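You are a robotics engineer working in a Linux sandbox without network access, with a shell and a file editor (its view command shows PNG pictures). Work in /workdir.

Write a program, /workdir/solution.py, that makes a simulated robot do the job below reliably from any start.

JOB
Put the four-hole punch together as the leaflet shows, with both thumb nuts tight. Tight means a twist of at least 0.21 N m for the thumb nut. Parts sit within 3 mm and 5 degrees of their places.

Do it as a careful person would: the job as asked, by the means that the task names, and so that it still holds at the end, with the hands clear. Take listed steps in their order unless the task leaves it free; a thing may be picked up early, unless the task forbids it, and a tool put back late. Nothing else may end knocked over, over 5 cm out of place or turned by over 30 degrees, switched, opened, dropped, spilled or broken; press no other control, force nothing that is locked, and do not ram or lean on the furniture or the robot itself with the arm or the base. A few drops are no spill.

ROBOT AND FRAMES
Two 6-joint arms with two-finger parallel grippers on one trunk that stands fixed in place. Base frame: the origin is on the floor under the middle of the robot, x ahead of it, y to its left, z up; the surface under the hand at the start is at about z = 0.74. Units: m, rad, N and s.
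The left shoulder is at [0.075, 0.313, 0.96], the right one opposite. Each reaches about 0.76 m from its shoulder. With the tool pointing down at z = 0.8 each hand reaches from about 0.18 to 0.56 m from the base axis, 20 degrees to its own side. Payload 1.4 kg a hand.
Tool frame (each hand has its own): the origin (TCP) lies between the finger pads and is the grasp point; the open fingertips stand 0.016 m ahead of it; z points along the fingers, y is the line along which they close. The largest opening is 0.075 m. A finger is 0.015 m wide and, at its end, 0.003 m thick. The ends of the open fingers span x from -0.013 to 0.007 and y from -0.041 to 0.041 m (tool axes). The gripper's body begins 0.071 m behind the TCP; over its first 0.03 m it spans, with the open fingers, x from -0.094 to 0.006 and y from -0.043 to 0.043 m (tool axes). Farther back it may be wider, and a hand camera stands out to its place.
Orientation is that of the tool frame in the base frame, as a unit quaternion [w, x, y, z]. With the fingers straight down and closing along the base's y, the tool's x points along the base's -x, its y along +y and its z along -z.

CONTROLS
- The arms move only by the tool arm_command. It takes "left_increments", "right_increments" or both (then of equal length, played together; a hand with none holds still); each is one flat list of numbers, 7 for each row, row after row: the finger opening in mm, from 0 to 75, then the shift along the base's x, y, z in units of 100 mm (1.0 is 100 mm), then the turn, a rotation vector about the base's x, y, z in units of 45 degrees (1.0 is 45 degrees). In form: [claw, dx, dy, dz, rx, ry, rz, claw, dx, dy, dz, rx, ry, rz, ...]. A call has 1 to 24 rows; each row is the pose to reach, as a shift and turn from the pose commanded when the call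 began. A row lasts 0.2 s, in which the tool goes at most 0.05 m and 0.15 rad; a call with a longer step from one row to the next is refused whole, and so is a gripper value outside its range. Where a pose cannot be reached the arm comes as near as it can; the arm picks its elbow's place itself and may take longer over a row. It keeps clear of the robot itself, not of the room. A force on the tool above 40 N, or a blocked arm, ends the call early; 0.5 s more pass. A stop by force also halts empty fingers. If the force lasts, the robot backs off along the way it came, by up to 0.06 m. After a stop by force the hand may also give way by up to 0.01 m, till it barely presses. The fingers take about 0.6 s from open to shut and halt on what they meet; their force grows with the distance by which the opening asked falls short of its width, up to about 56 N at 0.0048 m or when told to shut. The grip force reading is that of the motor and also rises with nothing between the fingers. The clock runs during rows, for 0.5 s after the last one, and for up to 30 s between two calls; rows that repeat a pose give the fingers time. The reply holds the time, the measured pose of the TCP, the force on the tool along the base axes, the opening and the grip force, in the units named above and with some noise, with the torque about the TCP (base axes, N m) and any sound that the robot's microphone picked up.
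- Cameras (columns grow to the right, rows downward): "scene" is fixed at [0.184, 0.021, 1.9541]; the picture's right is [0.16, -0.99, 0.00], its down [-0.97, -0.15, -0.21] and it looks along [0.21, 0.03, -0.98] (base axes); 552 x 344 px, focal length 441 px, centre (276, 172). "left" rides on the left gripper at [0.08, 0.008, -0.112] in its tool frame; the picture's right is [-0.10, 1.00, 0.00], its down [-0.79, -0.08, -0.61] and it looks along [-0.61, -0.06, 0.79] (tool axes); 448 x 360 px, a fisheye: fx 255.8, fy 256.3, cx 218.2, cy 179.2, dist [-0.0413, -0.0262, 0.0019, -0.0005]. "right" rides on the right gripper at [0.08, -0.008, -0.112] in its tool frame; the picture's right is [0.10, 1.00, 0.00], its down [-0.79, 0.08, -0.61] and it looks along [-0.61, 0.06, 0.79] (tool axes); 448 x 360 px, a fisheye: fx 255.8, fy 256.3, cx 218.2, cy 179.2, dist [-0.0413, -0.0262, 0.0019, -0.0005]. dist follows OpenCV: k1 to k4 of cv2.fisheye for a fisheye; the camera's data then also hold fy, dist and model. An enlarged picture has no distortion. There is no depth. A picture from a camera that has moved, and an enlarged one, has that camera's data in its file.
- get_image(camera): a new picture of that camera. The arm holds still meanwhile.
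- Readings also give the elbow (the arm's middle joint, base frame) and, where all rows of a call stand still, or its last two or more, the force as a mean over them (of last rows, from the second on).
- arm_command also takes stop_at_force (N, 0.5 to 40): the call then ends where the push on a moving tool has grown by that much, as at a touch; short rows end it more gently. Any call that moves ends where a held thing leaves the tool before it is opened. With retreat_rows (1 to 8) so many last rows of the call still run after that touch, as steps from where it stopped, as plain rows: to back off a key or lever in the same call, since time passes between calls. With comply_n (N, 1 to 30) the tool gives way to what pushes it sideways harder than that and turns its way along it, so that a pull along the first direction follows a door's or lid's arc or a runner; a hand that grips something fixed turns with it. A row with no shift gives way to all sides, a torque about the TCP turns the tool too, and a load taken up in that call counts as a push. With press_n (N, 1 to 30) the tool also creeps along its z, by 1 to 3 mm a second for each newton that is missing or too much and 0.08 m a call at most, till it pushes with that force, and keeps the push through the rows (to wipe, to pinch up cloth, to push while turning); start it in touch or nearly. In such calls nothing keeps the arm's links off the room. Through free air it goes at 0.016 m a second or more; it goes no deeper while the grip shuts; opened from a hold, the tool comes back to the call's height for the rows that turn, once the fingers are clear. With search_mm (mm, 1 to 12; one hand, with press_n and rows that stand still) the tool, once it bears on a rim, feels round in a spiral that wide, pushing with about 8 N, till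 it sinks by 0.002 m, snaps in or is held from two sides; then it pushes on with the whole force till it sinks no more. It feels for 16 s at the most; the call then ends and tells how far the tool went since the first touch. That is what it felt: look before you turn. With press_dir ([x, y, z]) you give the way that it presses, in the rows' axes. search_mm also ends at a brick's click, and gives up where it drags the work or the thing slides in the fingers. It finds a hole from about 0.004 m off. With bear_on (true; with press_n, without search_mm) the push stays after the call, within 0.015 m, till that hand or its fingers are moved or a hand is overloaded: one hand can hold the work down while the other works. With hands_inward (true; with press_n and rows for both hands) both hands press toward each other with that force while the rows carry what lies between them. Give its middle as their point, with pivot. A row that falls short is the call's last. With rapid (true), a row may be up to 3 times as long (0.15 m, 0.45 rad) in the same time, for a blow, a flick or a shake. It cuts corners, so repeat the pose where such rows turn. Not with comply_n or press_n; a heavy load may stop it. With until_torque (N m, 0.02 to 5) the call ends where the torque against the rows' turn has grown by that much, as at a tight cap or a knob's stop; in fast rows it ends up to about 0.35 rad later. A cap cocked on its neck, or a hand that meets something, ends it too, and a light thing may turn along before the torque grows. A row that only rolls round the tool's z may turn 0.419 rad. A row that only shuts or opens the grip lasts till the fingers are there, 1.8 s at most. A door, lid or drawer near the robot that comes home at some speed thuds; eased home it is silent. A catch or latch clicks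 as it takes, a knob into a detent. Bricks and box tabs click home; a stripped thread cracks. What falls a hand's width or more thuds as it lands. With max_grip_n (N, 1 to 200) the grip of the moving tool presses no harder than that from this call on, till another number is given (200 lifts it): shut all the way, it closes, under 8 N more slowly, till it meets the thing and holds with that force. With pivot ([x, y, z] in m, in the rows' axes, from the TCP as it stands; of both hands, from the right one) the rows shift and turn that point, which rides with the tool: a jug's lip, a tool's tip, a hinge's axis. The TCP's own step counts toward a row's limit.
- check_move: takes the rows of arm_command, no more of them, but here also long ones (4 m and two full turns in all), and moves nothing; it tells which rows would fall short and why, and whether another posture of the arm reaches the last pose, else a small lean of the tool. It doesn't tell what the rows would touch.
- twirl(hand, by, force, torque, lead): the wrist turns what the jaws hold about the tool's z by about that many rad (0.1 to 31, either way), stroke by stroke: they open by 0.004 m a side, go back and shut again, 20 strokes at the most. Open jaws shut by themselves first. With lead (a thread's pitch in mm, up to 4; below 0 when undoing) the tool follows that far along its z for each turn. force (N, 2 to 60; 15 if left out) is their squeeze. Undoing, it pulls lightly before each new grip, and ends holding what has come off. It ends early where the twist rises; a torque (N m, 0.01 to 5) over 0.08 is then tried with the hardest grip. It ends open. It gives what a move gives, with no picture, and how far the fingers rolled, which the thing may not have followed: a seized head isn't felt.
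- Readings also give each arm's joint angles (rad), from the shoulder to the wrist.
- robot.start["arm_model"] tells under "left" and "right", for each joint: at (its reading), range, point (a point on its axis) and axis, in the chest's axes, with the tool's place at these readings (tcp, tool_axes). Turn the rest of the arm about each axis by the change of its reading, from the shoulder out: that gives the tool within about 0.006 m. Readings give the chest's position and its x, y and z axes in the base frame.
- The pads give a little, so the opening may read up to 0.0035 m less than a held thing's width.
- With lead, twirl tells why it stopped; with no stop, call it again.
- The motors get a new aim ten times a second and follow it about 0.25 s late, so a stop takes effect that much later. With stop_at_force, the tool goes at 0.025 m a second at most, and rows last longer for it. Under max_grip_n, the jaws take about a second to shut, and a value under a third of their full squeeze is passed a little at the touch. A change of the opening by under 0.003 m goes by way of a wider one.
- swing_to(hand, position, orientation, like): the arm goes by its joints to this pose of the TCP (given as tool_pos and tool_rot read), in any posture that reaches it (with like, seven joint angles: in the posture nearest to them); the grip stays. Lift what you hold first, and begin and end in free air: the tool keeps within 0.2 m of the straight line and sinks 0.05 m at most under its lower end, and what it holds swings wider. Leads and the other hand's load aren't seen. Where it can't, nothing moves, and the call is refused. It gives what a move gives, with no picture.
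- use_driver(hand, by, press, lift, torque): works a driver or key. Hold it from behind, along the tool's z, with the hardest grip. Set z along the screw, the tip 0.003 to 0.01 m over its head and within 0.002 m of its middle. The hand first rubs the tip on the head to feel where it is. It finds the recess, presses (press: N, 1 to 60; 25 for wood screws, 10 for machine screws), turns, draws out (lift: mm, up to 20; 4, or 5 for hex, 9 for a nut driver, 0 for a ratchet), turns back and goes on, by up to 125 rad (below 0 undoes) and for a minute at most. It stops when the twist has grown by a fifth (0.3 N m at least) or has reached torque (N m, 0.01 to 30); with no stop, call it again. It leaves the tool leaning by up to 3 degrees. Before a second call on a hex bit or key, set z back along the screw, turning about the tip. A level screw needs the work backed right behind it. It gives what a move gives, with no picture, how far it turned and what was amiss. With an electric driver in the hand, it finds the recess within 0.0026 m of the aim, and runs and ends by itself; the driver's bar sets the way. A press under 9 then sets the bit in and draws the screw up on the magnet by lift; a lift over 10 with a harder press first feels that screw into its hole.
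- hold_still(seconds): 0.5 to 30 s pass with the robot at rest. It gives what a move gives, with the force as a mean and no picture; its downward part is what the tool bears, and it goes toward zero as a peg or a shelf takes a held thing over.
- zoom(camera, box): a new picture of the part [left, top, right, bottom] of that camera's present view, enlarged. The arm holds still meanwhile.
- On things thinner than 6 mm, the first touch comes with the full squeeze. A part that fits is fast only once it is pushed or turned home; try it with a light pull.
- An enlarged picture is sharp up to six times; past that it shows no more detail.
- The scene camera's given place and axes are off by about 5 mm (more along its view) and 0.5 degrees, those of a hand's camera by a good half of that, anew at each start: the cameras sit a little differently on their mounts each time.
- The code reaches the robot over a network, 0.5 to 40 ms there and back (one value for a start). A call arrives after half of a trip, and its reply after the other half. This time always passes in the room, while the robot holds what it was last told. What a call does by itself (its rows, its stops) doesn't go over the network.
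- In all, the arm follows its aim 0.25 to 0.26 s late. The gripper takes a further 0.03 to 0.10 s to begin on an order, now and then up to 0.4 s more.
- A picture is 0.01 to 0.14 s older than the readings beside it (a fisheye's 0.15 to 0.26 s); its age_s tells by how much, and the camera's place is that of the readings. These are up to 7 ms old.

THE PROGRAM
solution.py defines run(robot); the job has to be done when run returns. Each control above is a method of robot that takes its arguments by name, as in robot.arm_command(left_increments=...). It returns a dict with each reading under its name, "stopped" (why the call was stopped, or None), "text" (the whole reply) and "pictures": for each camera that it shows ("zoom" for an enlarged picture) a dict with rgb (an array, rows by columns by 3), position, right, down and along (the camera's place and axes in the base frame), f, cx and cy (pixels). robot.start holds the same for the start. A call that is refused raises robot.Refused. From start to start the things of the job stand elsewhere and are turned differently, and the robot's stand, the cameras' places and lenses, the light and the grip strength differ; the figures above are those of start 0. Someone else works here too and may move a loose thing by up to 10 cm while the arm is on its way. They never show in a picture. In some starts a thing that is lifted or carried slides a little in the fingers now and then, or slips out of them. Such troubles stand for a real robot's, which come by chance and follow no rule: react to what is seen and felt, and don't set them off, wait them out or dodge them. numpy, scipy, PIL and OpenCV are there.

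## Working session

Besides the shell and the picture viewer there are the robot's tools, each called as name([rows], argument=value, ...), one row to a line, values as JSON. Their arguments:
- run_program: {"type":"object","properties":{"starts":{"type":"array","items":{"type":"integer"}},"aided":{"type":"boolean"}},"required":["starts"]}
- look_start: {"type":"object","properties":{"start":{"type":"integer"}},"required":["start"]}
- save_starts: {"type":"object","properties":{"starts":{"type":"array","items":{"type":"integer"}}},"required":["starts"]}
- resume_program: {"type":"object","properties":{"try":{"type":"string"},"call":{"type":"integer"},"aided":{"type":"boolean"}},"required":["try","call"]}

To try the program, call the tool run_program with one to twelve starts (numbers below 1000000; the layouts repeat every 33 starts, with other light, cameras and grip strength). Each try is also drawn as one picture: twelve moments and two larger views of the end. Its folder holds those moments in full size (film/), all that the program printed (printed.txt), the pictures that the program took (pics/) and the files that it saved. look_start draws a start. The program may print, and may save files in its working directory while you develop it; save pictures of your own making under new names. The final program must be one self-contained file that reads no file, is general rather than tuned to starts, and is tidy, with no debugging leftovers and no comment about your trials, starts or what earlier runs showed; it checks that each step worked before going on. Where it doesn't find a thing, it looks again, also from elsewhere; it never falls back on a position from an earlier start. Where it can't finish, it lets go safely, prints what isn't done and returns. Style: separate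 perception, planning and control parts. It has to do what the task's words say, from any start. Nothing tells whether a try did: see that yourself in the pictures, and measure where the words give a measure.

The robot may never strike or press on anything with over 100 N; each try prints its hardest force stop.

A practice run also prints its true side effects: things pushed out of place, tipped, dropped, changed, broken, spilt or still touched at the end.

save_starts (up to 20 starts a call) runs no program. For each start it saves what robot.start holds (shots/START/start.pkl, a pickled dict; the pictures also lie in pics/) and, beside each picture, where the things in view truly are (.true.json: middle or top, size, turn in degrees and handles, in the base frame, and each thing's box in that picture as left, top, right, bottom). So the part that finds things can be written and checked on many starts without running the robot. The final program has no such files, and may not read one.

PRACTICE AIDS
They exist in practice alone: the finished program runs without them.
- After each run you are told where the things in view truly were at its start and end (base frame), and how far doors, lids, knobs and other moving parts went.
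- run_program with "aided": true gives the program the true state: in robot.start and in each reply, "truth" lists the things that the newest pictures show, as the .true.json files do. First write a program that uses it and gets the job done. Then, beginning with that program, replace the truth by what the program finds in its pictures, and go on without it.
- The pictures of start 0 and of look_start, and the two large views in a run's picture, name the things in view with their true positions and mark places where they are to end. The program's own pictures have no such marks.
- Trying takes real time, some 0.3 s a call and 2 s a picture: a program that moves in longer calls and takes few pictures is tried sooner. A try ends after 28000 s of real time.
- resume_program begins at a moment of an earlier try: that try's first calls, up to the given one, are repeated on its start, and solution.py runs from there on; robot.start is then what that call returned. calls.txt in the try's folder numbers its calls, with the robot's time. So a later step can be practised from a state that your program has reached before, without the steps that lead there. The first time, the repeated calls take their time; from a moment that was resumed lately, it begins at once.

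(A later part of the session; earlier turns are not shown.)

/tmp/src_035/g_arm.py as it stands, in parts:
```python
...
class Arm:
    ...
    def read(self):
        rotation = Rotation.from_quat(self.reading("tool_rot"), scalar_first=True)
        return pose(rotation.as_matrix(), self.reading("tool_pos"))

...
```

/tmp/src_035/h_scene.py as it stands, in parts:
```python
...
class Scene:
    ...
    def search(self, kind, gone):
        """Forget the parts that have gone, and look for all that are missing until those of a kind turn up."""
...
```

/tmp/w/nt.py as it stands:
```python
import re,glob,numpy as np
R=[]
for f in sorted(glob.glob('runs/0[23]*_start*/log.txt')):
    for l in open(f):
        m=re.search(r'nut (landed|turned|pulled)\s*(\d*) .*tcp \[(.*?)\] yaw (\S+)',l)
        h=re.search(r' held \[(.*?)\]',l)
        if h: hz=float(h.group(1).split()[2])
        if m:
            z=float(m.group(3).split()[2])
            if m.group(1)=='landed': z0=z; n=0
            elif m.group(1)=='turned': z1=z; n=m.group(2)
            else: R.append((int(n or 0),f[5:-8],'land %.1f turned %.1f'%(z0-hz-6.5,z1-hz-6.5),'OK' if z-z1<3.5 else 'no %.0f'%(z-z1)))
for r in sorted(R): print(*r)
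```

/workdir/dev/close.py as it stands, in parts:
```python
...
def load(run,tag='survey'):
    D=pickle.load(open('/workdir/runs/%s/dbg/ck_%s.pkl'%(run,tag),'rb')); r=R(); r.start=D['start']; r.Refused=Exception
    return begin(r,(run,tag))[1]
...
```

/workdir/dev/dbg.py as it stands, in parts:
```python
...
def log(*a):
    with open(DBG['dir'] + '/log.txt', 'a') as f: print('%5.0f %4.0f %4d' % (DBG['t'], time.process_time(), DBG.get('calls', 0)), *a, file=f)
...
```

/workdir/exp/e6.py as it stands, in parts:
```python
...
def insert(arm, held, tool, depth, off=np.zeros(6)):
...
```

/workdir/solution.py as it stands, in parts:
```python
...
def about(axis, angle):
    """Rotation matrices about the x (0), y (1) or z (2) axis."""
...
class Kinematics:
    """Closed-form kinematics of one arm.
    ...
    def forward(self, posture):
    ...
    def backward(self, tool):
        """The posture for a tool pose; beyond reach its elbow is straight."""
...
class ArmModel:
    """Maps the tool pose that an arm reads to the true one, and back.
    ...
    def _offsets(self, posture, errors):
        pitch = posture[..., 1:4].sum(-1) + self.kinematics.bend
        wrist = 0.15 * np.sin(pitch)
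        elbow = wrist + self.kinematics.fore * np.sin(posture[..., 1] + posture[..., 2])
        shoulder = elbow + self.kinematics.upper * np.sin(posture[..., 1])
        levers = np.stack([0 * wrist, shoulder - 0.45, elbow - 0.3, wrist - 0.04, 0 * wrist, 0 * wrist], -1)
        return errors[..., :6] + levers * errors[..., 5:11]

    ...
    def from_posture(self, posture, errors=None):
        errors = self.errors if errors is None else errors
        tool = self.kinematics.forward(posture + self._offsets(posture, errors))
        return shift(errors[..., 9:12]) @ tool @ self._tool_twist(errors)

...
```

run_program(starts=[7,16], aided=true)

```text
start 7: the program ran to its end; ended at 62 s after 46 calls; force stops 0; side effects: none; picture: runs/038_start7/film.png
truly, at the start (base frame, m): punch base middle [0.486, 0.045, 0.773], turned -83.0 degrees; punch die middle [0.595, 0.223, 0.748], turned -70.0 degrees; return spring middle [0.511, 0.542, 0.753], turned 135.0 degrees; punch pin middle [0.762, -0.244, 0.764], turned 107.0 degrees; punch die middle [0.616, 0.051, 0.748], turned -55.0 degrees; return spring middle [0.369, 0.151, 0.753], turned 57.0 degrees; punch pin middle [0.717, -0.323, 0.764], turned -98.0 degrees; punch die middle [0.651, 0.466, 0.748], turned 56.0 degrees; return spring middle [0.388, 0.381, 0.759], turned -149.0 degrees; punch pin middle [0.66, -0.336, 0.764], turned -76.0 degrees; punch die middle [0.401, 0.552, 0.748], turned 179.0 degrees; return spring middle [0.503, 0.347, 0.753], turned -125.0 degrees; punch pin middle [0.399, -0.399, 0.77], turned 74.0 degrees; spacer collar middle [0.306, 0.378, 0.746], turned 159.0 degrees; spacer collar middle [0.305, 0.115, 0.746], turned -9.0 degrees; paper bed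 middle [0.485, 0.287, 0.749], turned 1.0 degrees
truly, at the end (base frame, m): punch base middle [0.486, 0.045, 0.773], turned -83.0 degrees; punch die middle [0.595, 0.223, 0.748], turned -70.0 degrees; return spring middle [0.511, 0.542, 0.753], turned 135.0 degrees; punch pin middle [0.762, -0.244, 0.764], turned 107.0 degrees; punch die middle [0.616, 0.051, 0.748], turned -55.0 degrees; return spring middle [0.369, 0.151, 0.753], turned 57.0 degrees; punch pin middle [0.717, -0.323, 0.764], turned -98.0 degrees; punch die middle [0.651, 0.466, 0.748], turned 56.0 degrees; return spring middle [0.388, 0.381, 0.759], turned -149.0 degrees; punch pin middle [0.66, -0.336, 0.764], turned -76.0 degrees; punch die middle [0.401, 0.552, 0.748], turned 179.0 degrees; return spring middle [0.503, 0.347, 0.753], turned -125.0 degrees; punch pin middle [0.399, -0.399, 0.77], turned 74.0 degrees; spacer collar middle [0.306, 0.378, 0.746], turned 159.0 degrees; spacer collar middle [0.305, 0.115, 0.746], turned -9.0 degrees; paper bed middle [0.485, 0.287, 0.749], turned 1.0 degrees

start 16: the program ran to its end; ended at 63 s after 46 calls; force stops 0; side effects: none; picture: runs/038_start16/film.png
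truly, at the start (base frame, m): punch base middle [0.378, -0.216, 0.773], turned 170.0 degrees; punch die middle [0.337, 0.167, 0.75], turned -173.0 degrees; return spring middle [0.201, -0.094, 0.753], turned 8.0 degrees; punch pin middle [0.249, -0.439, 0.764], turned 5.0 degrees; punch die middle [0.604, 0.083, 0.748], turned 129.0 degrees; return spring middle [0.27, -0.076, 0.753], turned -13.0 degrees; punch pin middle [0.46, -0.351, 0.764], turned 156.0 degrees; punch die middle [0.337, 0.212, 0.748], turned -122.0 degrees; return spring middle [0.563, 0.027, 0.753], turned 177.0 degrees; punch pin middle [0.638, -0.629, 0.764], turned -89.0 degrees; punch die middle [0.367, -0.088, 0.748], turned -111.0 degrees; return spring middle [0.537, -0.11, 0.753], turned -71.0 degrees; punch pin middle [0.294, -0.657, 0.77], turned -174.0 degrees; spacer collar middle [0.439, 0.223, 0.746], turned -47.0 degrees; spacer collar middle [0.185, 0.1, 0.746], turned 155.0 degrees; paper bed middle [0.348, -0.012, 0.749], turned 1.0 degrees
truly, at the end (base frame, m): punch base middle [0.378, -0.216, 0.773], turned 170.0 degrees; punch die middle [0.337, 0.167, 0.75], turned -173.0 degrees; return spring middle [0.201, -0.094, 0.753], turned 8.0 degrees; punch pin middle [0.249, -0.439, 0.764], turned 5.0 degrees; punch die middle [0.604, 0.083, 0.748], turned 129.0 degrees; return spring middle [0.27, -0.076, 0.753], turned -13.0 degrees; punch pin middle [0.46, -0.351, 0.764], turned 156.0 degrees; punch die middle [0.337, 0.212, 0.748], turned -122.0 degrees; return spring middle [0.563, 0.027, 0.753], turned 177.0 degrees; punch pin middle [0.638, -0.629, 0.764], turned -89.0 degrees; punch die middle [0.367, -0.088, 0.748], turned -111.0 degrees; return spring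 middle [0.537, -0.11, 0.753], turned -71.0 degrees; punch pin middle [0.294, -0.657, 0.77], turned -174.0 degrees; spacer collar middle [0.439, 0.223, 0.746], turned -47.0 degrees; spacer collar middle [0.185, 0.1, 0.746], turned 155.0 degrees; paper bed middle [0.348, -0.012, 0.749], turned 1.0 degrees
```

```bash
cd /workdir; cut -c16- runs/038_start7/log.txt; echo; cut -c16- runs/038_start16/log.txt | tail -22
```

```text
 left at [ 270.  970.  330. 1150.    0.  830.] [-11. -11.  -1. -16.   3.  -1.]
    w 1.3 [ -0. -33.  35. -29.  -0.  -4.] [0.02, -0.06, -0.01] [-8.1, -2.9, -2.1]
    w 1.4 [   0.   19.   15. -123.   -0.   -3.] [0.12, -0.36, -0.03] [-3.8, -1.6, -3.1]
    w 1.5 [  -1.    6.    3. -214.    1.   -1.] [0.23, -0.61, 0.02] [2.3, 0.7, -0.8]
    w 1.3 [ -0.   5.  -3. -31.  -1.   1.] [0.02, -0.08, 0.0] [3.8, 0.8, 0.9]
 left at [ 270.  970.  330. 1150.    0.    0.] [0. 0. 3. 3. 1. 1.]
    w 1.3 [  0.  -9.  13. -39.   1.   0.] [0.06, -0.14, 0.01] [-4.2, -1.2, -1.9]
    w 1.4 [   0.    1.    9. -121.    0.    2.] [0.09, -0.35, 0.03] [0.6, 0.2, -0.4]
    w 1.5 [  -1.   -7.   15. -223.    2.    1.] [0.18, -0.66, 0.0] [-4.8, -1.2, -2.9]
    w 1.3 [  0.   2. -13. -45.   2.   1.] [0.04, -0.18, -0.02] [-3.8, -1.1, -2.7]
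 left at [ 270.  600.  900. 1150.    0.  830.] [ 4. 18. -9. 22. -3. -5.]
    w 1.3 [ -1.  11. -33.  13.   0.  -2.] [-0.01, 0.01, 0.0] [3.1, 1.0, 2.0]
    w 1.4 [  3.   3. -19.   0.   1.  -2.] [0.03, -0.06, 0.03] [-2.9, -0.2, -0.9]
    w 1.5 [  1.   1.   0. -77.  -0.  -0.] [0.1, -0.22, -0.02] [-0.1, -0.1, -1.2]
    w 1.3 [-1. -1.  1.  6.  0.  0.] [0.0, 0.01, 0.0] [0.3, -0.1, 0.5]
 left at [  270.   600.   900.  1150.     0. -1500.] [ 0. -1.  8. -3.  3. -2.]
    w 1.3 [ -0.  -0.   5. -11.   2.   1.] [0.01, -0.03, -0.02] [1.0, 0.2, 0.1]
    w 1.4 [ 1. -2.  5. -4. -0.  2.] [0.05, -0.04, 0.01] [-5.3, -1.0, -1.1]
    w 1.5 [ -0.   1.  -9. -72.   0.   3.] [0.08, -0.25, 0.03] [0.6, 0.1, -1.0]
    w 1.3 [-2. -1. 12. -1.  1.  2.] [-0.02, 0.0, 0.01] [0.2, 0.1, -0.1]
  swing 1.53 [   0.  -21.   16. -211.    3.   -2.]
 right at [-270.  970.  330. 1150.    0. -830.] [ 12.  22. -18.  21.   3.   2.]
    w 1.3 [  4.   9. -30.  13.  -0.  -1.] [0.02, -0.05, 0.0] [-2.6, 0.5, -1.3]
    w 1.4 [  0. -10.  31. -20.   3.  -1.] [-0.03, -0.04, -0.01] [-2.1, 0.2, -1.2]
    w 1.5 [  1.   9. -34.  18.   2.  -2.] [0.01, 0.0, 0.0] [2.7, -0.8, 0.6]
    w 1.3 [  1. -10.  14.   1.  -2.  -1.] [0.01, 0.01, -0.02] [-0.1, 0.4, -0.5]
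 right at [-270.  970.  330. 1150.    0.   -0.] [-1. -0.  5. -1. -3. -4.]
    w 1.3 [  1.  10. -24.   8.  -1.   1.] [-0.02, -0.04, 0.03] [0.4, 0.0, 0.4]
    w 1.4 [-1.  2.  5. -7. -1. -1.] [-0.05, -0.04, -0.02] [-1.2, 0.6, -1.3]
    w 1.5 [ 1. -2.  4. -8. -2.  0.] [0.01, -0.04, 0.02] [1.0, 0.0, 0.1]
    w 1.3 [ 0. -5.  3.  3. -2.  0.] [0.0, 0.01, -0.02] [-2.1, 0.8, -1.0]
 right at [-270.  600.  900. 1150.    0. -830.] [ -1.   1.  12. -21.   3.   6.]
    w 1.3 [ 2. -0. -3. -5.  1. -2.] [0.0, -0.03, -0.01] [0.3, 0.4, -0.5]
    w 1.4 [  1.   7. -10.  -1.   0.  -2.] [-0.02, -0.01, 0.01] [0.5, -1.5, 0.8]
    w 1.5 [-0.  2. -2. -7.  1. -0.] [-0.02, -0.06, -0.03] [-0.5, -0.5, -0.6]
    w 1.3 [  0.   6. -12.  10.  -1.   0.] [0.01, 0.0, 0.05] [-1.5, 0.7, -0.3]
 right at [-270.  600.  900. 1150.    0. 1500.] [ 3.  4. -4. 12. -2. -2.]
    w 1.3 [-0.  4. -3. -1.  2. -1.] [-0.02, 0.03, 0.0] [-0.9, 0.2, 0.4]
    w 1.4 [-0.  5. -4. -3.  2. -2.] [0.01, 0.01, 0.0] [0.3, -0.5, 0.4]
    w 1.5 [ 0.  4. -4. -3.  0.  1.] [-0.01, 0.04, 0.01] [0.9, -0.2, 0.1]
    w 1.3 [ 1.  3. -3.  2. -4.  2.] [-0.03, 0.01, -0.03] [0.4, -0.4, 0.5]
  swing 1.53 [ -3.  17. -42.  34.   1.  -1.]

  swing 1.53 [  1. -14.  16. -10.  -2.  -1.]
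 right at [-270.  970.  330. 1150.    0. -830.] [ 11. -25.  12. -45.   5.   4.]
    w 1.3 [ 1.  0. 17.  2.  1.  4.] [-0.01, -0.01, -0.06] [-5.4, 1.3, -2.6]
    w 1.4 [-1. -1. 13. -9.  2.  4.] [0.0, 0.0, 0.01] [1.1, -0.5, -0.1]
    w 1.5 [ -0.   5. -11. -93.   1.   3.] [-0.09, -0.32, -0.01] [-2.3, 1.3, -1.3]
    w 1.3 [ -0.   1. -12.   7.   1.   4.] [0.03, -0.04, 0.01] [-1.8, 0.5, -0.6]
 right at [-270.  970.  330. 1150.    0.   -0.] [0. 3. 8. 2. 1. 1.]
    w 1.3 [-0.  2. -7. -1.  1.  0.] [-0.04, 0.01, -0.04] [-1.2, -0.4, 0.2]
    w 1.4 [  2.  11. -23. -11.  -0.  -2.] [0.01, -0.08, -0.03] [-0.9, 0.1, -0.2]
    w 1.5 [  1.  -3.   3. -88.  -1.  -1.] [-0.09, -0.25, -0.01] [-2.3, 1.3, -2.0]
    w 1.3 [  2.  20. -28.  16.  -1.  -2.] [0.0, 0.03, -0.01] [4.2, -0.4, 0.9]
 right at [-270.  600.  900. 1150.    0. -830.] [  0.  21. -16.  23.   1.   3.]
    w 1.3 [  1.   2.  -2. -10.  -1.   3.] [-0.03, -0.04, 0.01] [1.1, -0.1, -0.6]
    w 1.4 [-2.  4. -8. -1.  0.  1.] [-0.01, -0.05, -0.03] [-1.7, 0.3, -0.6]
    w 1.5 [-0.  6. -3. -8.  2. -2.] [0.03, -0.03, 0.0] [1.0, 0.2, 0.5]
    w 1.3 [ 2.  2.  7. -2.  2. -1.] [-0.01, -0.01, -0.05] [-0.9, 0.3, 0.2]
 right at [-270.  600.  900. 1150.    0. 1500.] [-0.  1. -2.  7.  1. -4.]
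    w 1.3 [ 2.  1.  1. -2. -3.  1.] [0.0, -0.01, 0.03] [0.4, -0.5, -0.3]
    w 1.4 [-2.  2. -1. -5.  1.  2.] [-0.01, 0.0, 0.01] [-0.4, -0.1, 0.0]
    w 1.5 [ -4.  -1.   2. -10.   1.   6.] [-0.02, -0.02, 0.01] [-0.7, -1.0, -0.2]
    w 1.3 [ -1.   4. -10.   7.   0.   3.] [-0.03, -0.02, 0.02] [-0.2, -0.8, 1.4]
  swing 1.53 [  -0.  -22.   45. -110.    0.    2.]
```

```bash
cd /workdir; cat dev/close.py | head -30; cat > /tmp/w/wl.py <<'EOF'
import sys,pickle,glob; sys.path.insert(0,'/workdir/dev'); sys.path.insert(0,'/workdir')
import numpy as np
from solution import *
np.set_printoptions(precision=0,suppress=True,linewidth=220,formatter={'float':lambda v:'%5.0f'%v})
for f in sorted(glob.glob('/workdir/runs/037_start*/dbg/fric.pkl')):
    D=pickle.load(open(f,'rb')); s=f.split('/')[3][4:]
    L=glob.glob('/workdir/runs/03[45]_%s/dbg/ck_survey.pkl'%s)
    if not L: continue
    C=pickle.load(open(L[0],'rb'))
    for i,side in enumerate(('left','right')):
        k=Kinematics(C['start']['arm_model'][side],C['start']['chest position']); m=ArmModel(k,C['arms'][i][1]); m.errors=C['arms'][i][0]
        R=[r for r in D if r['side']==side][4]; q=R['P']+np.mean([R[n] for n in ('plus','minus','d0.015','d0.030')],0)
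        print(s.ljust(8),side[0],'read',q[1:4]*1e3,'off',m._offsets(q,m.errors)[1:4]*1e3,'ik(true)',k.backward(m.from_posture(q))[1:4]*1e3,'shift',m.errors[9:12]*1e3)
        if (s,side) in (('start7','left'),('start16','right')):
            for q in ([.27,.6,.9,1.423 if s=='start7' else 1.49,0,.83],[1.05,.27,1.2,1.44,0,.35],[.27,.97,.33,1.15,0,.83]):
                q=np.array(q)*[1 if i==0 else -1,1,1,1,1,1]; print('      ',q[1:4]*1e3,k.backward(m.from_posture(q))[1:4]*1e3)
print(k.upper,k.fore,k.bend,k.drop,k.tool,k.offset)
EOF
OMP_NUM_THREADS=1 python3 /tmp/w/wl.py
```

```text
import sys; sys.path.insert(0,'/workdir/dev'); import lib
from sol import *
class R: pass
def load(run,tag='survey'):
    D=pickle.load(open('/workdir/runs/%s/dbg/ck_%s.pkl'%(run,tag),'rb')); r=R(); r.start=D['start']; r.Refused=Exception
    return begin(r,(run,tag))[1]
if __name__=='__main__':
    s=int(sys.argv[1]); run='021_start%d'%s; scene=load(run); C=pickle.load(open('/workdir/runs/%s/dbg/close.pkl'%run,'rb'))
    for side,i,post,op,pics,truth,tool in C:
        arm=[a for a in scene.arms if a.side==side][0]; t=scene.things[i]; DBG['robot'].truth=truth
        if not t.kind.small: continue
        V=Shot(arm.model,post,op,pics).views(); I=Inspection(V,scene.besides(t))
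        b=carry(t.place,[0,0,t.shape.cylinders[-1,2:4].mean()])
        g=I.identify(b,[t.kind])
        n=show('c',V,[g.thing] if g else [],'%s p%.0f'%(t.kind.name,np.degrees(np.arccos(-tool[2,2]))))
        print(s,n,t.kind.name,'tilt %.0f'%np.degrees(t.tilt),' | '.join('t%.0f %.0f c%.2f e%.2f' % (np.degrees(g.thing.tilt), g.evidence, g.colour, g.edges) for g in I.ranking[:3]), (g.thing.middle-t.middle)*1e3 if g else None)
6 029_start9 land 12.2 turned 17.3 no 18
6 029_start9 land 16.0 turned 12.5 no 4
6 029_start9 land 9.3 turned 12.7 no 15
6 035_start16 land 6.9 turned 5.7 no 11
6 035_start16 land 7.0 turned 7.3 no 11
7 035_start16 land 7.0 turned 6.7 no 10
7 035_start16 land 7.9 turned 8.1 no 10
15 035_start8 land 6.4 turned 2.3 OK
15 035_start8 land 6.7 turned 6.9 no 6
16 029_start9 land 1.3 turned -3.1 OK
16 029_start9 land 7.7 turned 5.5 OK
16 030_start7 land 4.9 turned -0.5 OK
17 029_start7 land 7.1 turned 5.8 OK
17 035_start11 land 7.0 turned 6.7 no 4
17 035_start11 land 7.4 turned 3.2 OK
17 035_start7 land 6.1 turned 4.6 OK
18 029_start3 land 4.5 turned 1.7 OK
18 029_start4 land 8.0 turned 5.1 OK
18 029_start5 land 9.9 turned 9.2 OK
18 030_start0 land 12.2 turned 8.7 OK
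18 030_start0 land 7.0 turned 4.2 OK
18 030_start0 land 7.3 turned 4.7 no 8
18 030_start0 land 7.7 turned 8.0 no 9
18 030_start12 land 3.5 turned 0.5 OK
18 030_start12 land 6.9 turned 4.7 OK
18 030_start12 land 7.3 turned 8.0 no 6
18 030_start12 land 7.9 turned 4.9 no 6
18 030_start3 land -9.4 turned -9.3 OK
18 030_start3 land 2.6 turned -1.6 OK
18 030_start5 land 4.4 turned 3.8 OK
18 030_start5 land 4.6 turned 1.4 OK
18 030_start7 land 7.1 turned 4.8 OK
18 030_start9 land 4.1 turned 0.6 OK
18 030_start9 land 7.7 turned 5.7 OK
18 033_start0 land 7.5 turned 4.1 OK
18 033_start0 land 8.1 turned 5.7 OK
18 033_start12 land 6.2 turned 3.7 OK
18 033_start12 land 8.4 turned 6.0 OK
18 033_start5 land 3.2 turned 2.6 OK
18 033_start5 land 6.0 turned 2.8 OK
18 033_start9 land 7.9 turned 5.0 OK
18 033_start9 land 8.4 turned 5.1 no 7
18 033_start9 land 8.5 turned 8.6 no 8
18 033_start9 land 9.2 turned 6.1 OK
18 034_start0 land 7.1 turned 7.7 no 7
18 034_start0 land 7.8 turned 3.7 OK
18 034_start0 land 8.0 turned 4.9 OK
18 034_start5 land 8.0 turned 4.7 OK
18 034_start5 land 8.6 turned 5.3 OK
18 035_start1 land 8.1 turned 8.5 no 8
18 035_start1 land 9.0 turned 5.0 OK
18 035_start10 land 5.5 turned 2.4 OK
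18 035_start10 land 7.5 turned 7.9 no 8
18 035_start10 land 7.6 turned 4.2 OK
18 035_start11 land 3.5 turned 3.0 OK
18 035_start14 land 7.9 turned 4.9 OK
18 035_start14 land 9.8 turned 6.4 OK
18 035_start16 land 5.8 turned 5.4 OK
18 035_start2 land 0.1 turned -3.1 OK
18 035_start2 land 8.1 turned 6.3 OK
18 035_start3 land 12.8 turned 9.8 OK
18 035_start3 land 6.7 turned 6.3 OK
18 035_start4 land 3.7 turned 0.5 OK
18 035_start4 land 8.6 turned 6.5 OK
18 035_start7 land 7.2 turned 5.1 OK
18 035_start8 land 4.6 turned 4.0 OK
start0   l read [  962   325  1471] off [   -1     0    48] ik(true) [ 1128     0  1679] shift [   11    -4    -2]
start0   r read [  959   340  1520] off [   -0     1   -34] ik(true) [  912   421  1452] shift [   -6    -5     1]
start1   l read [  961   331  1476] off [    3     7    29] ik(true) [ 1087    95  1619] shift [    7     3    -1]
start1   r read [  961   329  1453] off [   -2     9    42] ik(true) [ 1133     0  1655] shift [   14    -1    -3]
start10  l read [  956   341  1519] off [    0    -1   -37] ik(true) [  891   451  1437] shift [   -9     4     0]
start10  r read [  958   334  1441] off [    1    -2    56] ik(true) [ 1133     0  1652] shift [   14     5    -3]
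start11  l read [  960   334  1477] off [    9     6    28] ik(true) [ 1134     0  1681] shift [    9    -1     3]
start11  r read [  960   335  1475] off [   -6     1    51] ik(true) [ 1024   214  1567] shift [   11     2    -5]
start16  l read [  966   318  1532] off [    5    -2   -50] ik(true) [  913   410  1442] shift [  -10    13     2]
start16  r read [  963   333  1413] off [    3     6    53] ik(true) [ 1140     0  1630] shift [   14     2    -1]
       [  600   900  1490] [  675   782  1595]
       [  270  1200  1440] [  295  1169  1505]
       [  970   330  1150] [ 1147     0  1371]
start2   l read [  965   328  1505] off [    5     5    26] ik(true) [ 1014   232  1584] shift [    7    -6     3]
start2   r read [  965   322  1504] off [   -2     6    25] ik(true) [ 1072   113  1630] shift [    9    -1    -0]
start3   l read [  959   333  1521] off [    7    -2    19] ik(true) [ 1009   235  1594] shift [    3    -1     1]
start3   r read [  965   322  1501] off [   -7     8    30] ik(true) [ 1133     0  1686] shift [   11    -2    -4]
start6   l read [  967   326  1530] off [    8     1   -25] ik(true) [  929   392  1485] shift [   -4    -1     5]
start6   r read [  964   328  1528] off [    4     5    -3] ik(true) [ 1007   251  1560] shift [    6    -4     1]
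start7   l read [  965   323  1274] off [    0    -1   114] ik(true) [ 1152     0  1523] shift [   27    -3    -8]
       [  600   900  1423] [  722   715  1593]
       [  270  1200  1440] [  305  1169  1542]
       [  970   330  1150] [ 1161     0  1403]
start7   r read [  967   322  1530] off [   -2     1   -45] ik(true) [  850   529  1386] shift [  -12    -1     1]
0.2640323836107903 0.2521896675122068 0.23980374791149872 0.07403213334251532 [    0     0     0] 0.020024947462299613
```

```bash
cd /workdir; mv /tmp/w/nt.py /tmp/w/nutstarts.py; cat > /tmp/w/ex.py <<'EOF'
import re,glob,numpy as np,pickle
np.set_printoptions(precision=1,suppress=True,linewidth=220)
num=lambda s:np.array([float(x) for x in re.findall(r'-?\d+\.?\d*',s)])
rows=[]
for f in sorted(glob.glob('/workdir/runs/03[345]_start*/log.txt')):
    L=open(f).read().split('\n'); E=[num(l.split('errors')[1]) for l in L if ' errors ' in l][:2]
    if len(E)<2: continue
    cur=None; R=[]
    for l in L:
        m=re.search(r'PICK (.*) (left|right) \[(.*)\] tilt (\d+) cost (\S+) pitch (\d+) elbow (\S+)',l)
        if m: cur=(m[1],m[2],num(m[3]),int(m[6]),float(m[7]))
        m=re.search(r' delta \[(.*?)\] truth .* err \[(.*)\]',l)
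        if m and cur:
            e=E[cur[1]=='right']; d=cur[2][:2]-[75,313*(1 if cur[1]=='left' else -1)]; d/=np.linalg.norm(d)
            spare=516*(1-np.cos(cur[4]/2))-e[9:11]@d
            err=num(m[2]); dl=num(m[1])[3:]
            if np.abs(err).max()<25: R.append((f.split('/')[3],cur[0],cur[1],cur[3],cur[4],e[3],spare,err,dl,d))
            cur=None
    if not R: continue
    med=np.median([r[7] for r in R],0)
    for r in R: rows.append(r[:7]+((r[7]-med)[:2]@r[9],(r[7]-med)[2],r[8][:2]@r[9],r[8][2]))
rows.sort(key=lambda r:r[6])
for r in rows[:34]: print('%-12s %-10s %-5s pitch %2d elbow %.2f off %4.0f spare %5.1f  err rad %5.1f z %5.1f   delta rad %5.1f z %5.1f'%r)
A=np.array([r[6:] for r in rows])
for lo,hi in ((-99,0),(0,5),(5,10),(10,20),(20,40),(40,999)):
    m=(A[:,0]>=lo)&(A[:,0]<hi); print(lo,hi,m.sum(),A[m,1:].mean(0),A[m,1:].std(0))
EOF
python3 /tmp/w/ex.py
```

```text
035_start17  collar     left  pitch 60 elbow 0.29 off   42 spare  -6.3  err rad   0.6 z  -0.6   delta rad   2.8 z  -2.7
035_start17  collar     left  pitch 60 elbow 0.32 off   42 spare  -5.1  err rad   1.2 z  -1.1   delta rad   3.8 z  -3.4
035_start17  collar     left  pitch 60 elbow 0.33 off   42 spare  -4.7  err rad   1.4 z  -1.2   delta rad   2.7 z  -3.0
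035_start17  collar     left  pitch 60 elbow 0.37 off   42 spare  -2.7  err rad   1.2 z  -1.1   delta rad   3.2 z  -3.1
035_start17  collar     left  pitch 60 elbow 0.38 off   42 spare  -2.4  err rad   0.2 z  -0.2   delta rad   1.6 z  -2.4
035_start17  collar     left  pitch 60 elbow 0.39 off   42 spare  -1.9  err rad   0.5 z  -0.3   delta rad   2.5 z  -2.3
035_start11  spring     left  pitch 52 elbow 0.41 off   28 spare   1.6  err rad   1.9 z  -3.2   delta rad   2.0 z  -2.7
035_start7   die        left  pitch  0 elbow 0.67 off  114 spare   1.7  err rad   4.3 z   0.0   delta rad   5.4 z  -1.0
034_start0   spring     left  pitch 30 elbow 0.48 off   49 spare   3.0  err rad   1.5 z  -0.1   delta rad   4.0 z  -0.9
033_start9   die        left  pitch 22 elbow 0.55 off   61 spare   3.5  err rad   4.8 z  -1.1   delta rad   5.9 z  -3.8
035_start11  die        left  pitch 30 elbow 0.46 off   28 spare   4.3  err rad   3.1 z  -1.8   delta rad   1.8 z  -1.1
033_start0   spring     left  pitch 30 elbow 0.51 off   48 spare   4.8  err rad   8.4 z   0.7   delta rad   8.7 z   0.7
035_start1   paper bed  right pitch  0 elbow 0.46 off   42 spare   5.5  err rad   2.1 z   2.9   delta rad   3.5 z   2.6
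035_start2   paper bed  left  pitch 30 elbow 0.48 off   26 spare   5.8  err rad   1.7 z  -0.4   delta rad   1.8 z   0.7
035_start2   pin        right pitch 37 elbow 0.49 off   26 spare   6.5  err rad   2.1 z  -4.5   delta rad  -0.4 z  -3.8
035_start11  pin        right pitch 52 elbow 0.55 off   51 spare   9.4  err rad   2.2 z  -1.9   delta rad   0.1 z  -1.5
033_start0   collar     left  pitch 45 elbow 0.55 off   48 spare   9.7  err rad   0.1 z  -3.2   delta rad   0.6 z  -2.2
035_start17  die        left  pitch  7 elbow 0.58 off   42 spare  10.0  err rad   1.7 z   1.0   delta rad   3.0 z  -2.0
035_start17  collar     left  pitch 53 elbow 0.58 off   42 spare  10.0  err rad  -9.1 z   1.0   delta rad  -7.1 z  -0.7
035_start8   spring     left  pitch 45 elbow 0.42 off    0 spare  10.2  err rad  -0.8 z  -2.3   delta rad  -1.2 z  -0.1
033_start9   die        left  pitch 38 elbow 0.67 off   61 spare  12.2  err rad   1.7 z  -1.2   delta rad   1.8 z  -2.0
035_start3   die        left  pitch 30 elbow 0.51 off   19 spare  13.4  err rad  -0.3 z  -2.0   delta rad   0.7 z  -1.9
033_start0   spring     left  pitch  7 elbow 0.64 off   48 spare  14.3  err rad   2.0 z  -1.5   delta rad   3.8 z  -3.6
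035_start14  spring     left  pitch 30 elbow 0.56 off   12 spare  14.6  err rad   0.1 z  -1.4   delta rad  -1.5 z  -0.2
035_start10  spring     right pitch 18 elbow 0.67 off   56 spare  15.0  err rad   3.1 z  -5.1   delta rad  -0.5 z  -0.8
033_start0   spring     left  pitch 28 elbow 0.65 off   48 spare  15.1  err rad   0.9 z   0.7   delta rad  -0.6 z   0.3
033_start9   spring     right pitch 22 elbow 0.59 off   22 spare  16.4  err rad   1.7 z  -0.9   delta rad   2.6 z  -1.1
033_start12  spring     right pitch 30 elbow 0.77 off   87 spare  16.5  err rad   0.6 z  -1.7   delta rad   2.8 z  -0.2
034_start0   collar     left  pitch 45 elbow 0.64 off   49 spare  16.6  err rad  -1.7 z  -2.1   delta rad   0.8 z  -2.3
035_start4   collar     right pitch 38 elbow 0.68 off   47 spare  17.3  err rad   4.6 z   1.7   delta rad   3.3 z  -0.8
034_start5   die        left  pitch 38 elbow 0.54 off   -8 spare  17.5  err rad  -1.8 z  -0.1   delta rad  -1.5 z  -1.3
033_start5   die        left  pitch 38 elbow 0.53 off   -8 spare  17.6  err rad  -2.8 z  -0.2   delta rad  -1.8 z  -1.0
035_start17  collar     left  pitch 60 elbow 0.68 off   42 spare  18.0  err rad  -0.1 z   0.2   delta rad   2.3 z  -2.0
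035_start2   spring     left  pitch 38 elbow 0.63 off   26 spare  18.4  err rad  -4.0 z  -1.1   delta rad  -2.7 z   1.2
-99 0 6 [ 0.9 -0.7  2.8 -2.8] [0.4 0.4 0.7 0.4]
0 5 6 [ 4.  -0.9  4.6 -1.5] [2.3 1.3 2.4 1.4]
5 10 7 [ 0.1 -0.7  0.2 -1. ] [3.8 2.4 3.3 1.9]
10 20 20 [ 0.  -1.2  0.1 -1.1] [2.  1.4 1.9 1. ]
20 40 37 [ 0.4 -0.3  0.9 -1. ] [1.6 1.8 1.5 1.8]
40 999 209 [ 0.8  0.2  0.8 -0.6] [1.9 1.7 3.5 2.3]
```

```bash
cd /workdir; cat > /tmp/w/fr3.py <<'EOF'
import sys,pickle,glob; sys.path.insert(0,'/workdir')
import numpy as np
from solution import *
np.set_printoptions(precision=1,suppress=True,linewidth=220,formatter={'float':lambda v:'%5.1f'%v})
S0=pickle.load(open('/workdir/shots/0/start.pkl','rb'))
K={s:Kinematics(S0['arm_model'][s],S0['chest position']) for s in ('left','right')}
A={}
for f in sorted(glob.glob('/workdir/runs/037_start*/dbg/fric.pkl')):
    for i,r in enumerate(pickle.load(open(f,'rb'))):
        k=K[r['side']]
        for n in ('plus','minus','d0.015','d0.030'):
            d=(k.forward(r['P']+r[n])[:3,3]-k.forward(r['P'])[:3,3])@about(2,r['P'][0])
            A.setdefault((i%5,n),[]).append(np.r_[d,r[n]]*1e3)
for key,v in sorted(A.items()):
    v=np.array(v); print(key[0],key[1].ljust(7),'mean',v.mean(0)[:3],'sd',v.std(0)[:3],'  joints mean',v.mean(0)[3:],'sd',v.std(0)[3:])
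EOF
OMP_NUM_THREADS=1 python3 /tmp/w/fr3.py
```

```text
0 d0.015  mean [ -0.1  -0.0  -0.5] sd [  0.4   0.5   0.6]   joints mean [  0.4  -0.0   2.2  -1.3  -1.0  -1.0] sd [  1.4   2.2   3.6   2.9   1.6   2.4]
0 d0.030  mean [ -0.2   0.2  -0.6] sd [  0.5   0.5   0.8]   joints mean [  0.4   1.2   1.4  -0.0  -0.1  -1.3] sd [  2.0   2.3   4.1   3.4   2.2   1.9]
0 minus   mean [  0.3  -1.5   0.1] sd [  0.5   0.5   0.5]   joints mean [ -2.8  -4.1   4.1  -5.4  -5.2  -4.5] sd [  1.2   3.2   4.2   2.9   2.4   1.9]
0 plus    mean [ -0.3   1.5  -0.7] sd [  0.6   0.4   0.5]   joints mean [  2.4   6.5  -3.9   6.1   6.0   5.2] sd [  1.4   2.8   4.0   2.8   2.2   2.7]
1 d0.015  mean [ -0.0  -0.0  -0.3] sd [  0.4   0.4   0.3]   joints mean [  0.1   0.9   0.3  -0.3  -0.6  -0.6] sd [  1.6   2.0   2.6   2.3   1.9   2.2]
1 d0.030  mean [ -0.2   0.2  -0.3] sd [  0.4   0.5   0.6]   joints mean [  0.6   0.4   1.0  -0.6  -0.2  -0.9] sd [  1.4   1.8   2.9   2.6   1.3   2.3]
1 minus   mean [  0.2  -1.5   0.1] sd [  0.5   0.6   0.5]   joints mean [ -2.5  -3.9   3.6  -4.6  -5.7  -4.1] sd [  2.3   2.4   2.8   2.5   1.9   2.7]
1 plus    mean [ -0.6   1.3  -0.8] sd [  0.7   0.4   0.4]   joints mean [  2.5   5.4  -2.1   4.3   4.7   4.0] sd [  1.7   3.2   3.9   2.5   2.2   2.7]
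2 d0.015  mean [ -0.2  -0.0  -0.5] sd [  0.7   0.4   0.9]   joints mean [ -0.2   0.9   0.6  -0.0   0.3  -1.0] sd [  1.2   2.7   5.5   3.1   1.8   1.8]
2 d0.030  mean [ -0.1  -0.1  -0.4] sd [  0.7   0.6   1.1]   joints mean [ -0.2   0.6   0.9  -0.6  -0.1  -0.4] sd [  1.6   3.1   5.2   2.9   1.8   1.9]
2 minus   mean [  0.3  -1.8   1.2] sd [  0.6   0.6   0.5]   joints mean [ -2.9  -5.5   4.0  -4.4  -4.0  -3.5] sd [  1.5   3.5   5.5   3.3   2.2   2.8]
2 plus    mean [ -0.7   1.7  -2.4] sd [  0.4   0.5   0.5]   joints mean [  2.4   7.0  -1.4   3.2   5.1   4.2] sd [  1.3   2.6   4.8   3.7   1.6   2.0]
3 d0.015  mean [  0.1   0.0  -0.9] sd [  2.1   0.8   2.3]   joints mean [  0.2   0.6   2.6  -2.5  -0.7  -1.1] sd [  1.6   6.7  13.6  10.2   1.4   1.7]
3 d0.030  mean [  0.0  -0.0  -0.9] sd [  1.8   0.7   1.7]   joints mean [  0.0   0.4   2.9  -2.4  -0.4  -0.2] sd [  1.5   6.2  13.6  10.0   1.5   1.9]
3 minus   mean [  0.2  -2.0   0.7] sd [  0.9   0.7   1.8]   joints mean [ -2.5  -2.5   2.2  -2.4  -5.1  -3.9] sd [  1.4   7.5  16.4   9.6   2.1   2.1]
3 plus    mean [ -0.4   1.6  -2.1] sd [  1.2   0.7   2.0]   joints mean [  1.9   2.8   2.6  -0.7   4.8   4.7] sd [  1.4   8.3  17.2   9.8   2.2   1.7]
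4 d0.015  mean [  9.9   0.1  -0.8] sd [ 15.0   0.5   2.7]   joints mean [  0.2  -1.7   7.9 -46.3   0.1  -0.7] sd [  0.9   6.2  15.0  59.4   1.3   2.0]
4 d0.030  mean [  9.0   0.0  -0.7] sd [ 13.3   0.6   1.9]   joints mean [  0.3  -5.2  13.8 -46.6  -0.7  -1.0] sd [  1.2   6.3  13.3  56.7   2.3   2.1]
4 minus   mean [ 10.3  -2.0   0.6] sd [ 14.6   0.5   1.6]   joints mean [ -2.6  -5.3   8.6 -48.2  -5.4  -3.8] sd [  0.9   8.2  18.6  58.8   1.8   1.6]
4 plus    mean [  9.1   1.9  -1.3] sd [ 13.9   0.6   1.9]   joints mean [  2.7  -2.5  10.8 -45.0   4.4   3.8] sd [  1.4   6.8  14.7  58.0   1.8   2.8]
```

```bash
cd /workdir; for s in 1 2 3 4 7 8 11 14 16; do f=runs/035_start$s/log.txt; n=$(grep -n "PICK handle" $f | head -1 | cut -d: -f1); [ -z "$n" ] && continue; echo "== $s: $(tail -n +$n $f | grep -c 'gap') gaps; $(tail -n +$n $f | grep -E 'SETBACK|SEATED|FAILED' | cut -c17-60 | tr '\n' ';')"; done; f=runs/035_start7/log.txt; n=$(grep -n "PICK handle" $f | head -1 | cut -d: -f1); tail -n +$n $f | cut -c12-170 | grep -vE "LAG|balance" | head -70
```

```text
== 2: 2 gaps; SEATED handle bar;
== 3: 45 gaps; SETBACK the handle bar doesn't go into its s;SETBACK the handle bar doesn't go into its s;SETBACK the handle bar doesn't go into its s;FAILED call cap;
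== 4: 2 gaps; SEATED handle bar;
== 8: 15 gaps; SEATED handle bar;
== 11: 3 gaps; SEATED handle bar;
== 14: 4 gaps; SEATED handle bar;tail: invalid number of lines: ‘+’
```

```bash
cd /workdir; for s in 8 3; do f=runs/035_start$s/log.txt; n=$(grep -n "PICK handle" $f | head -1 | cut -d: -f1); echo == $s; tail -n +$n $f | cut -c12-150 | grep -vE "LAG|balance|wide" | sed 's/no truth//; s/  */ /g' | head -62; done
```

```text
== 8
 974 PICK handle bar right [ 481.1 -341.2 750. ] tilt 0 cost 12.0 pitch 45 elbow 2.06 final
 978 bar 0.98 422 [-0.2 4.1 1.6 6.7 -0.6 -1.2]
 978 bar 0.99 453 [-0.5 -1.3 1.3 0.7 0.3 0.1]
 978 delta [-0.8 2.8 2.9 7.4 -0.2 -1.1] 
 981 closed 0.0316 59.0 miss [ 4.1 -4.8 11.5 2.6 1.6 0. ]
 983 held [-0.4 -0. 12.3] [ 1.8 -6.6 8.6 -3.3 -0.2 -0.2] 0.97 
 986 ref 0.55 4178 [ 6.1 2.1 13.1 0.2 5. -0.9] sd [2.6 3.8 2.6 0.3 0.4 0.3]
 988 held [-3.6 -0.2 12.1] [ 0.7 -2. -2.1 -1.3 0.3 1. ] 0.95 
 989 ref 0.00 0 [0. 0. 0. 0. 0. 0.] sd [5. 5. 3. 2. 2. 3.]
 992 held [-4.9 0.1 13.1] [ 0.7 -0.4 1. -0.3 -0.1 0.2] 0.98 
 992 gap [ 8.1 12. ] [-18.1 -12.4 -0.8 3.5 4.5 10.1] [2.9, 0.8, 2.6]
 993 sound [2.1 6. ] ray [-18.5 92.2 -34. ] slide [ 0. -0.]
 994 settled [ 0.7 -1.6 -2.2 1.7 1.8 9.4]
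 996 held [-5.1 0. 13.3] [ 0.4 1. -0.6 -0.3 0. 0.3] 0.97 
 996 gap [5.7 4.9] [ 0.2 2.5 -9.8 -1. 0.7 5.3] [-8.1, -1.8, 1.3]
1000 held [-5.4 0. 13.6] [ 0.3 0.5 -0.9 -1.1 0.1 1.1] 0.99 
1000 gap [6.1 7.1] [-14.7 -3.2 -2.4 2. 0.1 6.6] [-0.4, -0.3, 1.0]
1002 held [-6.5 0.1 14.7] [ 0.4 -0.1 -1.6 0.5 0.1 -0.5] 0.93 
1003 ref 0.00 0 [0. 0. 0. 0. 0. 0.] sd [5. 5. 3. 2. 2. 3.]
1006 held [-6. 0.2 14.2] [ 0.6 2.5 1.7 -1. -0.1 1. ] 0.97 
1006 gap [5.9 5.6] [ 1.5 0.8 -7.1 1.4 7.2 5.7] [0.1, -0.4, 1.7]
1007 sound [-0.1 -0.4] ray [-18.8 93.5 -30. ] slide [ 0. -0.]
1008 settled [-4.5 -2.9 -0.1 1.8 0.3 12.4]
1010 held [-7. 0.1 15.2] [ 0.4 0.5 -0.5 -0.2 0. 0.2] 0.96 
1010 gap [6.2 5.9] [-8.4 0.9 -6.2 1.1 0.2 6.1] [1.8, -0.2, 3.1]
1014 held [-7.3 0.1 15.5] [ 0.3 1.9 0.4 -0.2 -0. 0.2] 0.99 
1014 gap [6.5 6. ] [-9.7 1.8 -7.3 -0.6 -2.5 6.2] [1.9, 0.3, 4.1]
1016 held [-7.5 0.1 15.6] [-0.1 -0.1 -1.8 -0.1 0.1 0.1] 0.95 
1017 ref 0.00 0 [0. 0. 0. 0. 0. 0.] sd [5. 5. 3. 2. 2. 3.]
1020 held [-7.6 0.2 15.7] [ 0.3 1.3 0.9 0.7 -0.1 -0.6] 0.99 
1020 gap [6.4 6.1] [ 2.3 1.1 -8.8 -1.4 7.3 6.3] [0.4, 0.4, 2.2]
1021 sound [0.4 0.1] ray [-18.9 93.7 -29.5] slide [ 0. -0.]
1022 settled [-0.2 1.1 -2.5 -3.2 0.1 9.1]
1024 held [-6.9 0.2 15.1] [ 0.5 0.2 -0.1 0.6 -0. -0.6] 0.93 
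1024 gap [6. 5.6] [-6.3 1.3 -3.4 -3.5 -0.5 5.8] [-1.3, -0.2, 1.5]
1028 held [-6.3 0.1 14.5] [ 0.2 0.1 -0.6 -1. 0. 1. ] 0.92 
1028 gap [6.2 5.9] [-14.6 0.8 -3.2 -2.3 -0.9 6.1] [0.4, -0.2, 1.9]
1030 held [-7.3 0.2 15.5] [-0.2 -0.3 -1. -0.1 0.1 -0. ] 0.96 
1031 ref 0.00 0 [0. 0. 0. 0. 0. 0.] sd [5. 5. 3. 2. 2. 3.]
1034 held [-7.4 0.3 15.5] [ 0.4 0.6 1. 0.7 -0.1 -0.6] 0.95 
1034 gap [6. 6.2] [-11.1 -0.7 -1.7 -1.6 5.3 6.1] [2.2, 0.1, 3.6]
1035 sound [-0. 0.2] ray [-19. 93.7 -29.4] slide [ 0. -0.]
1036 settled [-0.8 0.5 -0.6 -2.7 0.3 11.7]
1038 held [-6.7 0.2 14.9] [ 0.5 1.1 -1.1 0.5 0.1 -0.5] 0.95 
1038 gap [6.3 5.5] [-6.5 2.5 -3.7 -3.8 -0. 5.9] [-2.4, -0.5, 2.0]
1042 held [-6.2 0.2 14.4] [ 0.6 0.7 1.1 0.5 -0.1 -0.6] 0.95 
1042 gap [5.7 6.2] [-9.4 -1.5 -8.9 -6.9 -1.6 6. ] [-2.0, -1.2, 1.8]
1044 held [-5.7 0.1 13.9] [-0.3 -1.2 -1.1 -0.1 0.1 -0.2] 0.95 
1045 ref 0.00 0 [0. 0. 0. 0. 0. 0.] sd [5. 5. 3. 2. 2. 3.]
1048 held [-5.8 0.3 13.7] [ 0.4 1.2 1. -0.1 -0.1 0.3] 0.95 
1048 gap [6.2 6.3] [-3.4 -0.4 -5. -1.6 5.1 6.2] [1.8, -0.4, 2.7]
1049 sound [0.2 0.3] ray [-19. 93.6 -29.7] slide [ 0. -0.]
1050 settled [-1.5 -2.2 -5.6 2.5 -0.5 12.9]
1052 held [-5.9 0.1 14. ] [ 0.1 1. -1. -0.2 0.1 0.3] 0.93 
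1052 gap [5.7 5.9] [-8.5 -0.6 -4.5 2.4 -0.9 5.8] [-1.6, -0.3, 1.5]
1056 held [-6. 0.2 14.2] [ 0.4 4.9 -0.1 -1.4 0. 1.3] 0.94 
1056 gap [0.3 0.5] [-5.9 -0.7 -1.8 8.9 0.9 0.4] [2.1, 0.7, -0.4]
1060 ref 0.99 415 [-0.7 1.9 -2.4 1.9 -1.3 -4.7] sd [4.8 4.8 2.4 0.5 3.5 1.2]
1062 ref 0.61 4330 [ 2.4 -13.4 8.6 -0. -5.1 -0.8] sd [2.2 3.8 2.4 0.3 0.2 0.3]
1062 done handle bar 249 2 0.86 [-19.2 7.6 -1. 1.1 0.4 1.3] True 
1062 SEATED handle bar
1063 END peak 230
== 3
 887 PICK handle bar right [ 432.1 -288.7 750. ] tilt 0 cost 2.0 pitch 15 elbow 1.78 final
 891 bar 0.99 571 [-0.3 6.5 -1.9 0.2 -0.7 -1.3]
 891 bar 0.99 561 [-0.3 5.3 1.1 2. 0.4 -0.4]
 891 delta [-0.5 11.8 -0.8 2.2 -0.2 -1.7] 
 894 closed 0.0316 58.1 miss [-2.3 5.2 4.5 -0.8 0.5 2.3]
 896 held [0.6 0. 7.9] [ 0.5 -1.6 1.8 0.2 0.1 1.4] 1.00 
 899 ref 0.71 3962 [ 3.4 -6.6 -7.2 -1.3 0.4 -1.1] sd [2.8 2.9 1.5 0.2 0.2 0.4]
 901 held [0.8 0.1 9.2] [-1.2 -7.1 1. -1.6 -0.5 -2.1] 0.97 
 902 ref 1.00 442 [ 4. -0. 2.3 -0.3 -0.3 1. ] sd [4.2 5. 1.6 0.1 2. 0.4]
 905 held [-0.7 -0.4 7.2] [ 0.3 0.8 -1.4 -0.1 0.2 0.6] 0.96 
 905 gap [8.6 6.7] [-5.9 -5.7 4.1 2. -7.7 7.7] [1.2, 0.6, 4.2]
 906 sound [2.6 0.7] ray [ -8.4 67.2 -73.5] slide [ 0. -0.]
 907 settled [ 6.1 3. -1.6 0.2 -0.1 9.1]
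 909 held [-0.8 -0.1 7.7] [-1.1 2.1 0.5 0.1 -0.5 -1.8] 0.98 
 909 gap [4.4 7.9] [-3.8 11.1 -2.9 -0.9 -0.8 6.1] [4.0, 4.3, 3.1]
 913 held [-0.7 -0.6 5.9] [-0.8 -2.7 1.1 1.1 -0.4 -1.7] 0.98 
 913 gap [7.5 9.1] [-6.2 5.1 0.1 -6.5 -0.2 8.3] [1.4, 0.8, 0.9]
 915 held [ 0.5 -1. 4.2] [-0.3 -5.8 1.9 -0.2 0.6 2.3] 0.98 
 916 ref 1.00 439 [ 1.3 -0.2 1.6 -0.4 -0.1 -1. ] sd [4.2 5. 1.6 0.1 2. 0.5]
 919 held [ 0.3 -0.4 6.5] [ 0.7 10. -3.2 -0.6 0.4 1.7] 0.87 
 919 gap [5.9 7.5] [-9.8 5.2 2.2 3.2 -7.5 6.7] [-0.6, -0.2, 1.9]
 920 sound [-0.1 1.5] ray [ -8.5 67.3 -73.4] slide [ 0. -0.]
 921 settled [4.4 2.8 2.3 1.7 1.1 9.1]
 923 held [-0.4 0. 8.2] [ -1.3 -13.8 5. -1.6 -0.7 -2.2] 0.99 
 923 gap [4. 0.] [ -0.3 -12.4 -1.6 3.8 -0.9 2. ] [-2.6, -2.6, -0.6]
 927 held [-1.8 -0.7 5.9] [-0.4 -3. 0.8 0.4 -0.1 -0.6] 0.98 
 927 gap [4.9 0.5] [ -1.8 -14. 3.3 4.6 -0.3 2.7] [3.0, 0.1, 4.2]
 929 held [-1.3 -0.8 5.3] [ 0.6 5.5 -1.6 -0. 0.4 1.5] 0.97 
 930 ref 1.00 431 [ 1.3 -0.2 1.8 -0.6 -0.1 -0.7] sd [4.2 5. 1.6 0.1 2. 0.4]
 933 held [-1.4 -0.4 6.7] [-0. -1.1 0.6 -0. -0. -0. ] 0.98 
 933 gap [9.6 6.4] [ 4.6 -10.3 2.9 3.5 -6.1 8. ] [1.9, 2.1, 5.0]
 934 sound [3.6 0.4] ray [ -8.5 67.2 -73.5] slide [ 0. -0.]
 935 settled [ 3.1 1.4 2.8 -0.5 -0.4 9.9]
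 937 held [-1.4 -0.5 6.7] [-0.3 -9.5 2.5 -0.4 -0.2 -0.8] 0.99 
 937 gap [8.2 4.9] [ -7.3 -10.5 -0.6 -0. -1.3 6.6] [1.6, 2.6, 5.5]
 941 held [-1.7 -0.7 5.9] [ 0.1 4. -1.9 -0.1 0.1 0.5] 0.97 
 941 gap [7.3 4.5] [-11.3 -9. 6.6 5. -2.6 5.9] [-1.4, -1.2, -0.1]
 943 held [-1.8 -0.5 6.5] [ 0. 6.9 -0.2 -0.1 0. 0.5] 0.98 
 944 ref 1.00 442 [-1.1 -0.1 -1. 0.4 0.1 -2.1] sd [4.2 5. 1.6 0.1 2. 0.5]
 947 held [-1.9 -0.5 7. ] [ 0.2 -0.1 -0.9 -0.9 0.2 0.5] 0.97 
 947 gap [7.6 7.3] [-8. -1.1 3.1 2.7 -7.2 7.5] [-3.9, -2.8, 1.8]
 948 sound [1.6 1.3] ray [ -8.5 68.2 -72.7] slide [ 0. -0.]
 949 settled [ 3.3 -0.2 2.8 -0.9 -0.3 10.7]
 951 held [-2.8 -0.3 7.4] [-0.8 -4.7 1.8 0.4 -0.4 -1.6] 0.98 
 951 gap [8.7 6.7] [-2.4 -6.3 -0.9 -3.2 -1. 7.7] [0.8, 2.8, 4.8]
 955 held [-2.4 -0.7 5.8] [-0.4 4. -0.9 -1.1 -0.1 -0.2] 0.97 
 955 gap [8. 8.3] [-2.6 0.8 3. 0.4 0.3 8.1] [-0.9, 0.4, 2.9]
 957 held [-3.5 -0.9 5.6] [ 0.2 -12.7 3.7 -0.2 0. 0.1] 0.97 
 958 ref 1.00 433 [-1.3 -0.1 -0.2 -0.1 0.1 -1.2] sd [4.1 5. 1.6 0.1 2. 0.5]
 961 held [-3.5 -0.9 5.7] [ 0.4 14.5 -4.7 0.2 1.1 4.1] 0.97 
 961 gap [5.8 4.9] [-10.6 -2.9 6.1 5.9 -8. 5.4] [3.8, 3.5, 7.1]
 962 sound [-0.2 -1.1] ray [ -8.4 68.8 -72.1] slide [ 0. -0.]
 963 settled [4. 2.9 3.3 4.5 1.1 9.4]
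 965 held [-3.4 0.3 9.8] [-0.3 -8.2 3.1 -1.2 -1. -3.3] 0.99 
 965 gap [4.9 2.3] [-0.5 -8.2 -1.5 4.6 -1.9 3.6] [1.7, 1.8, 2.2]
 969 held [-4.6 -0.7 6.4] [-0.4 -8.8 3.5 1.2 -0.2 -1.1] 0.98 
 969 gap [6.1 2.2] [ 1.6 -12.6 2.4 4.3 -1. 4.1] [2.2, 1.1, 4.9]
 970 SETBACK the handle bar doesn't go into its seat
 972 held [-3.3 -1. 5.4] [ 0.6 13.8 -4.9 1.7 0.5 1.4] 0.98 
 975 held [-1.7 -0.5 6.8] [-0.6 17. -1.9 0.1 0.5 2.7] 1.00 
1030 spot base 0.61 [424. 28.] -90
1030 punch fits ['0.53', '0.48', '0.35'] [-0. -0. -4. 0.3 1.2 -0. ]
```

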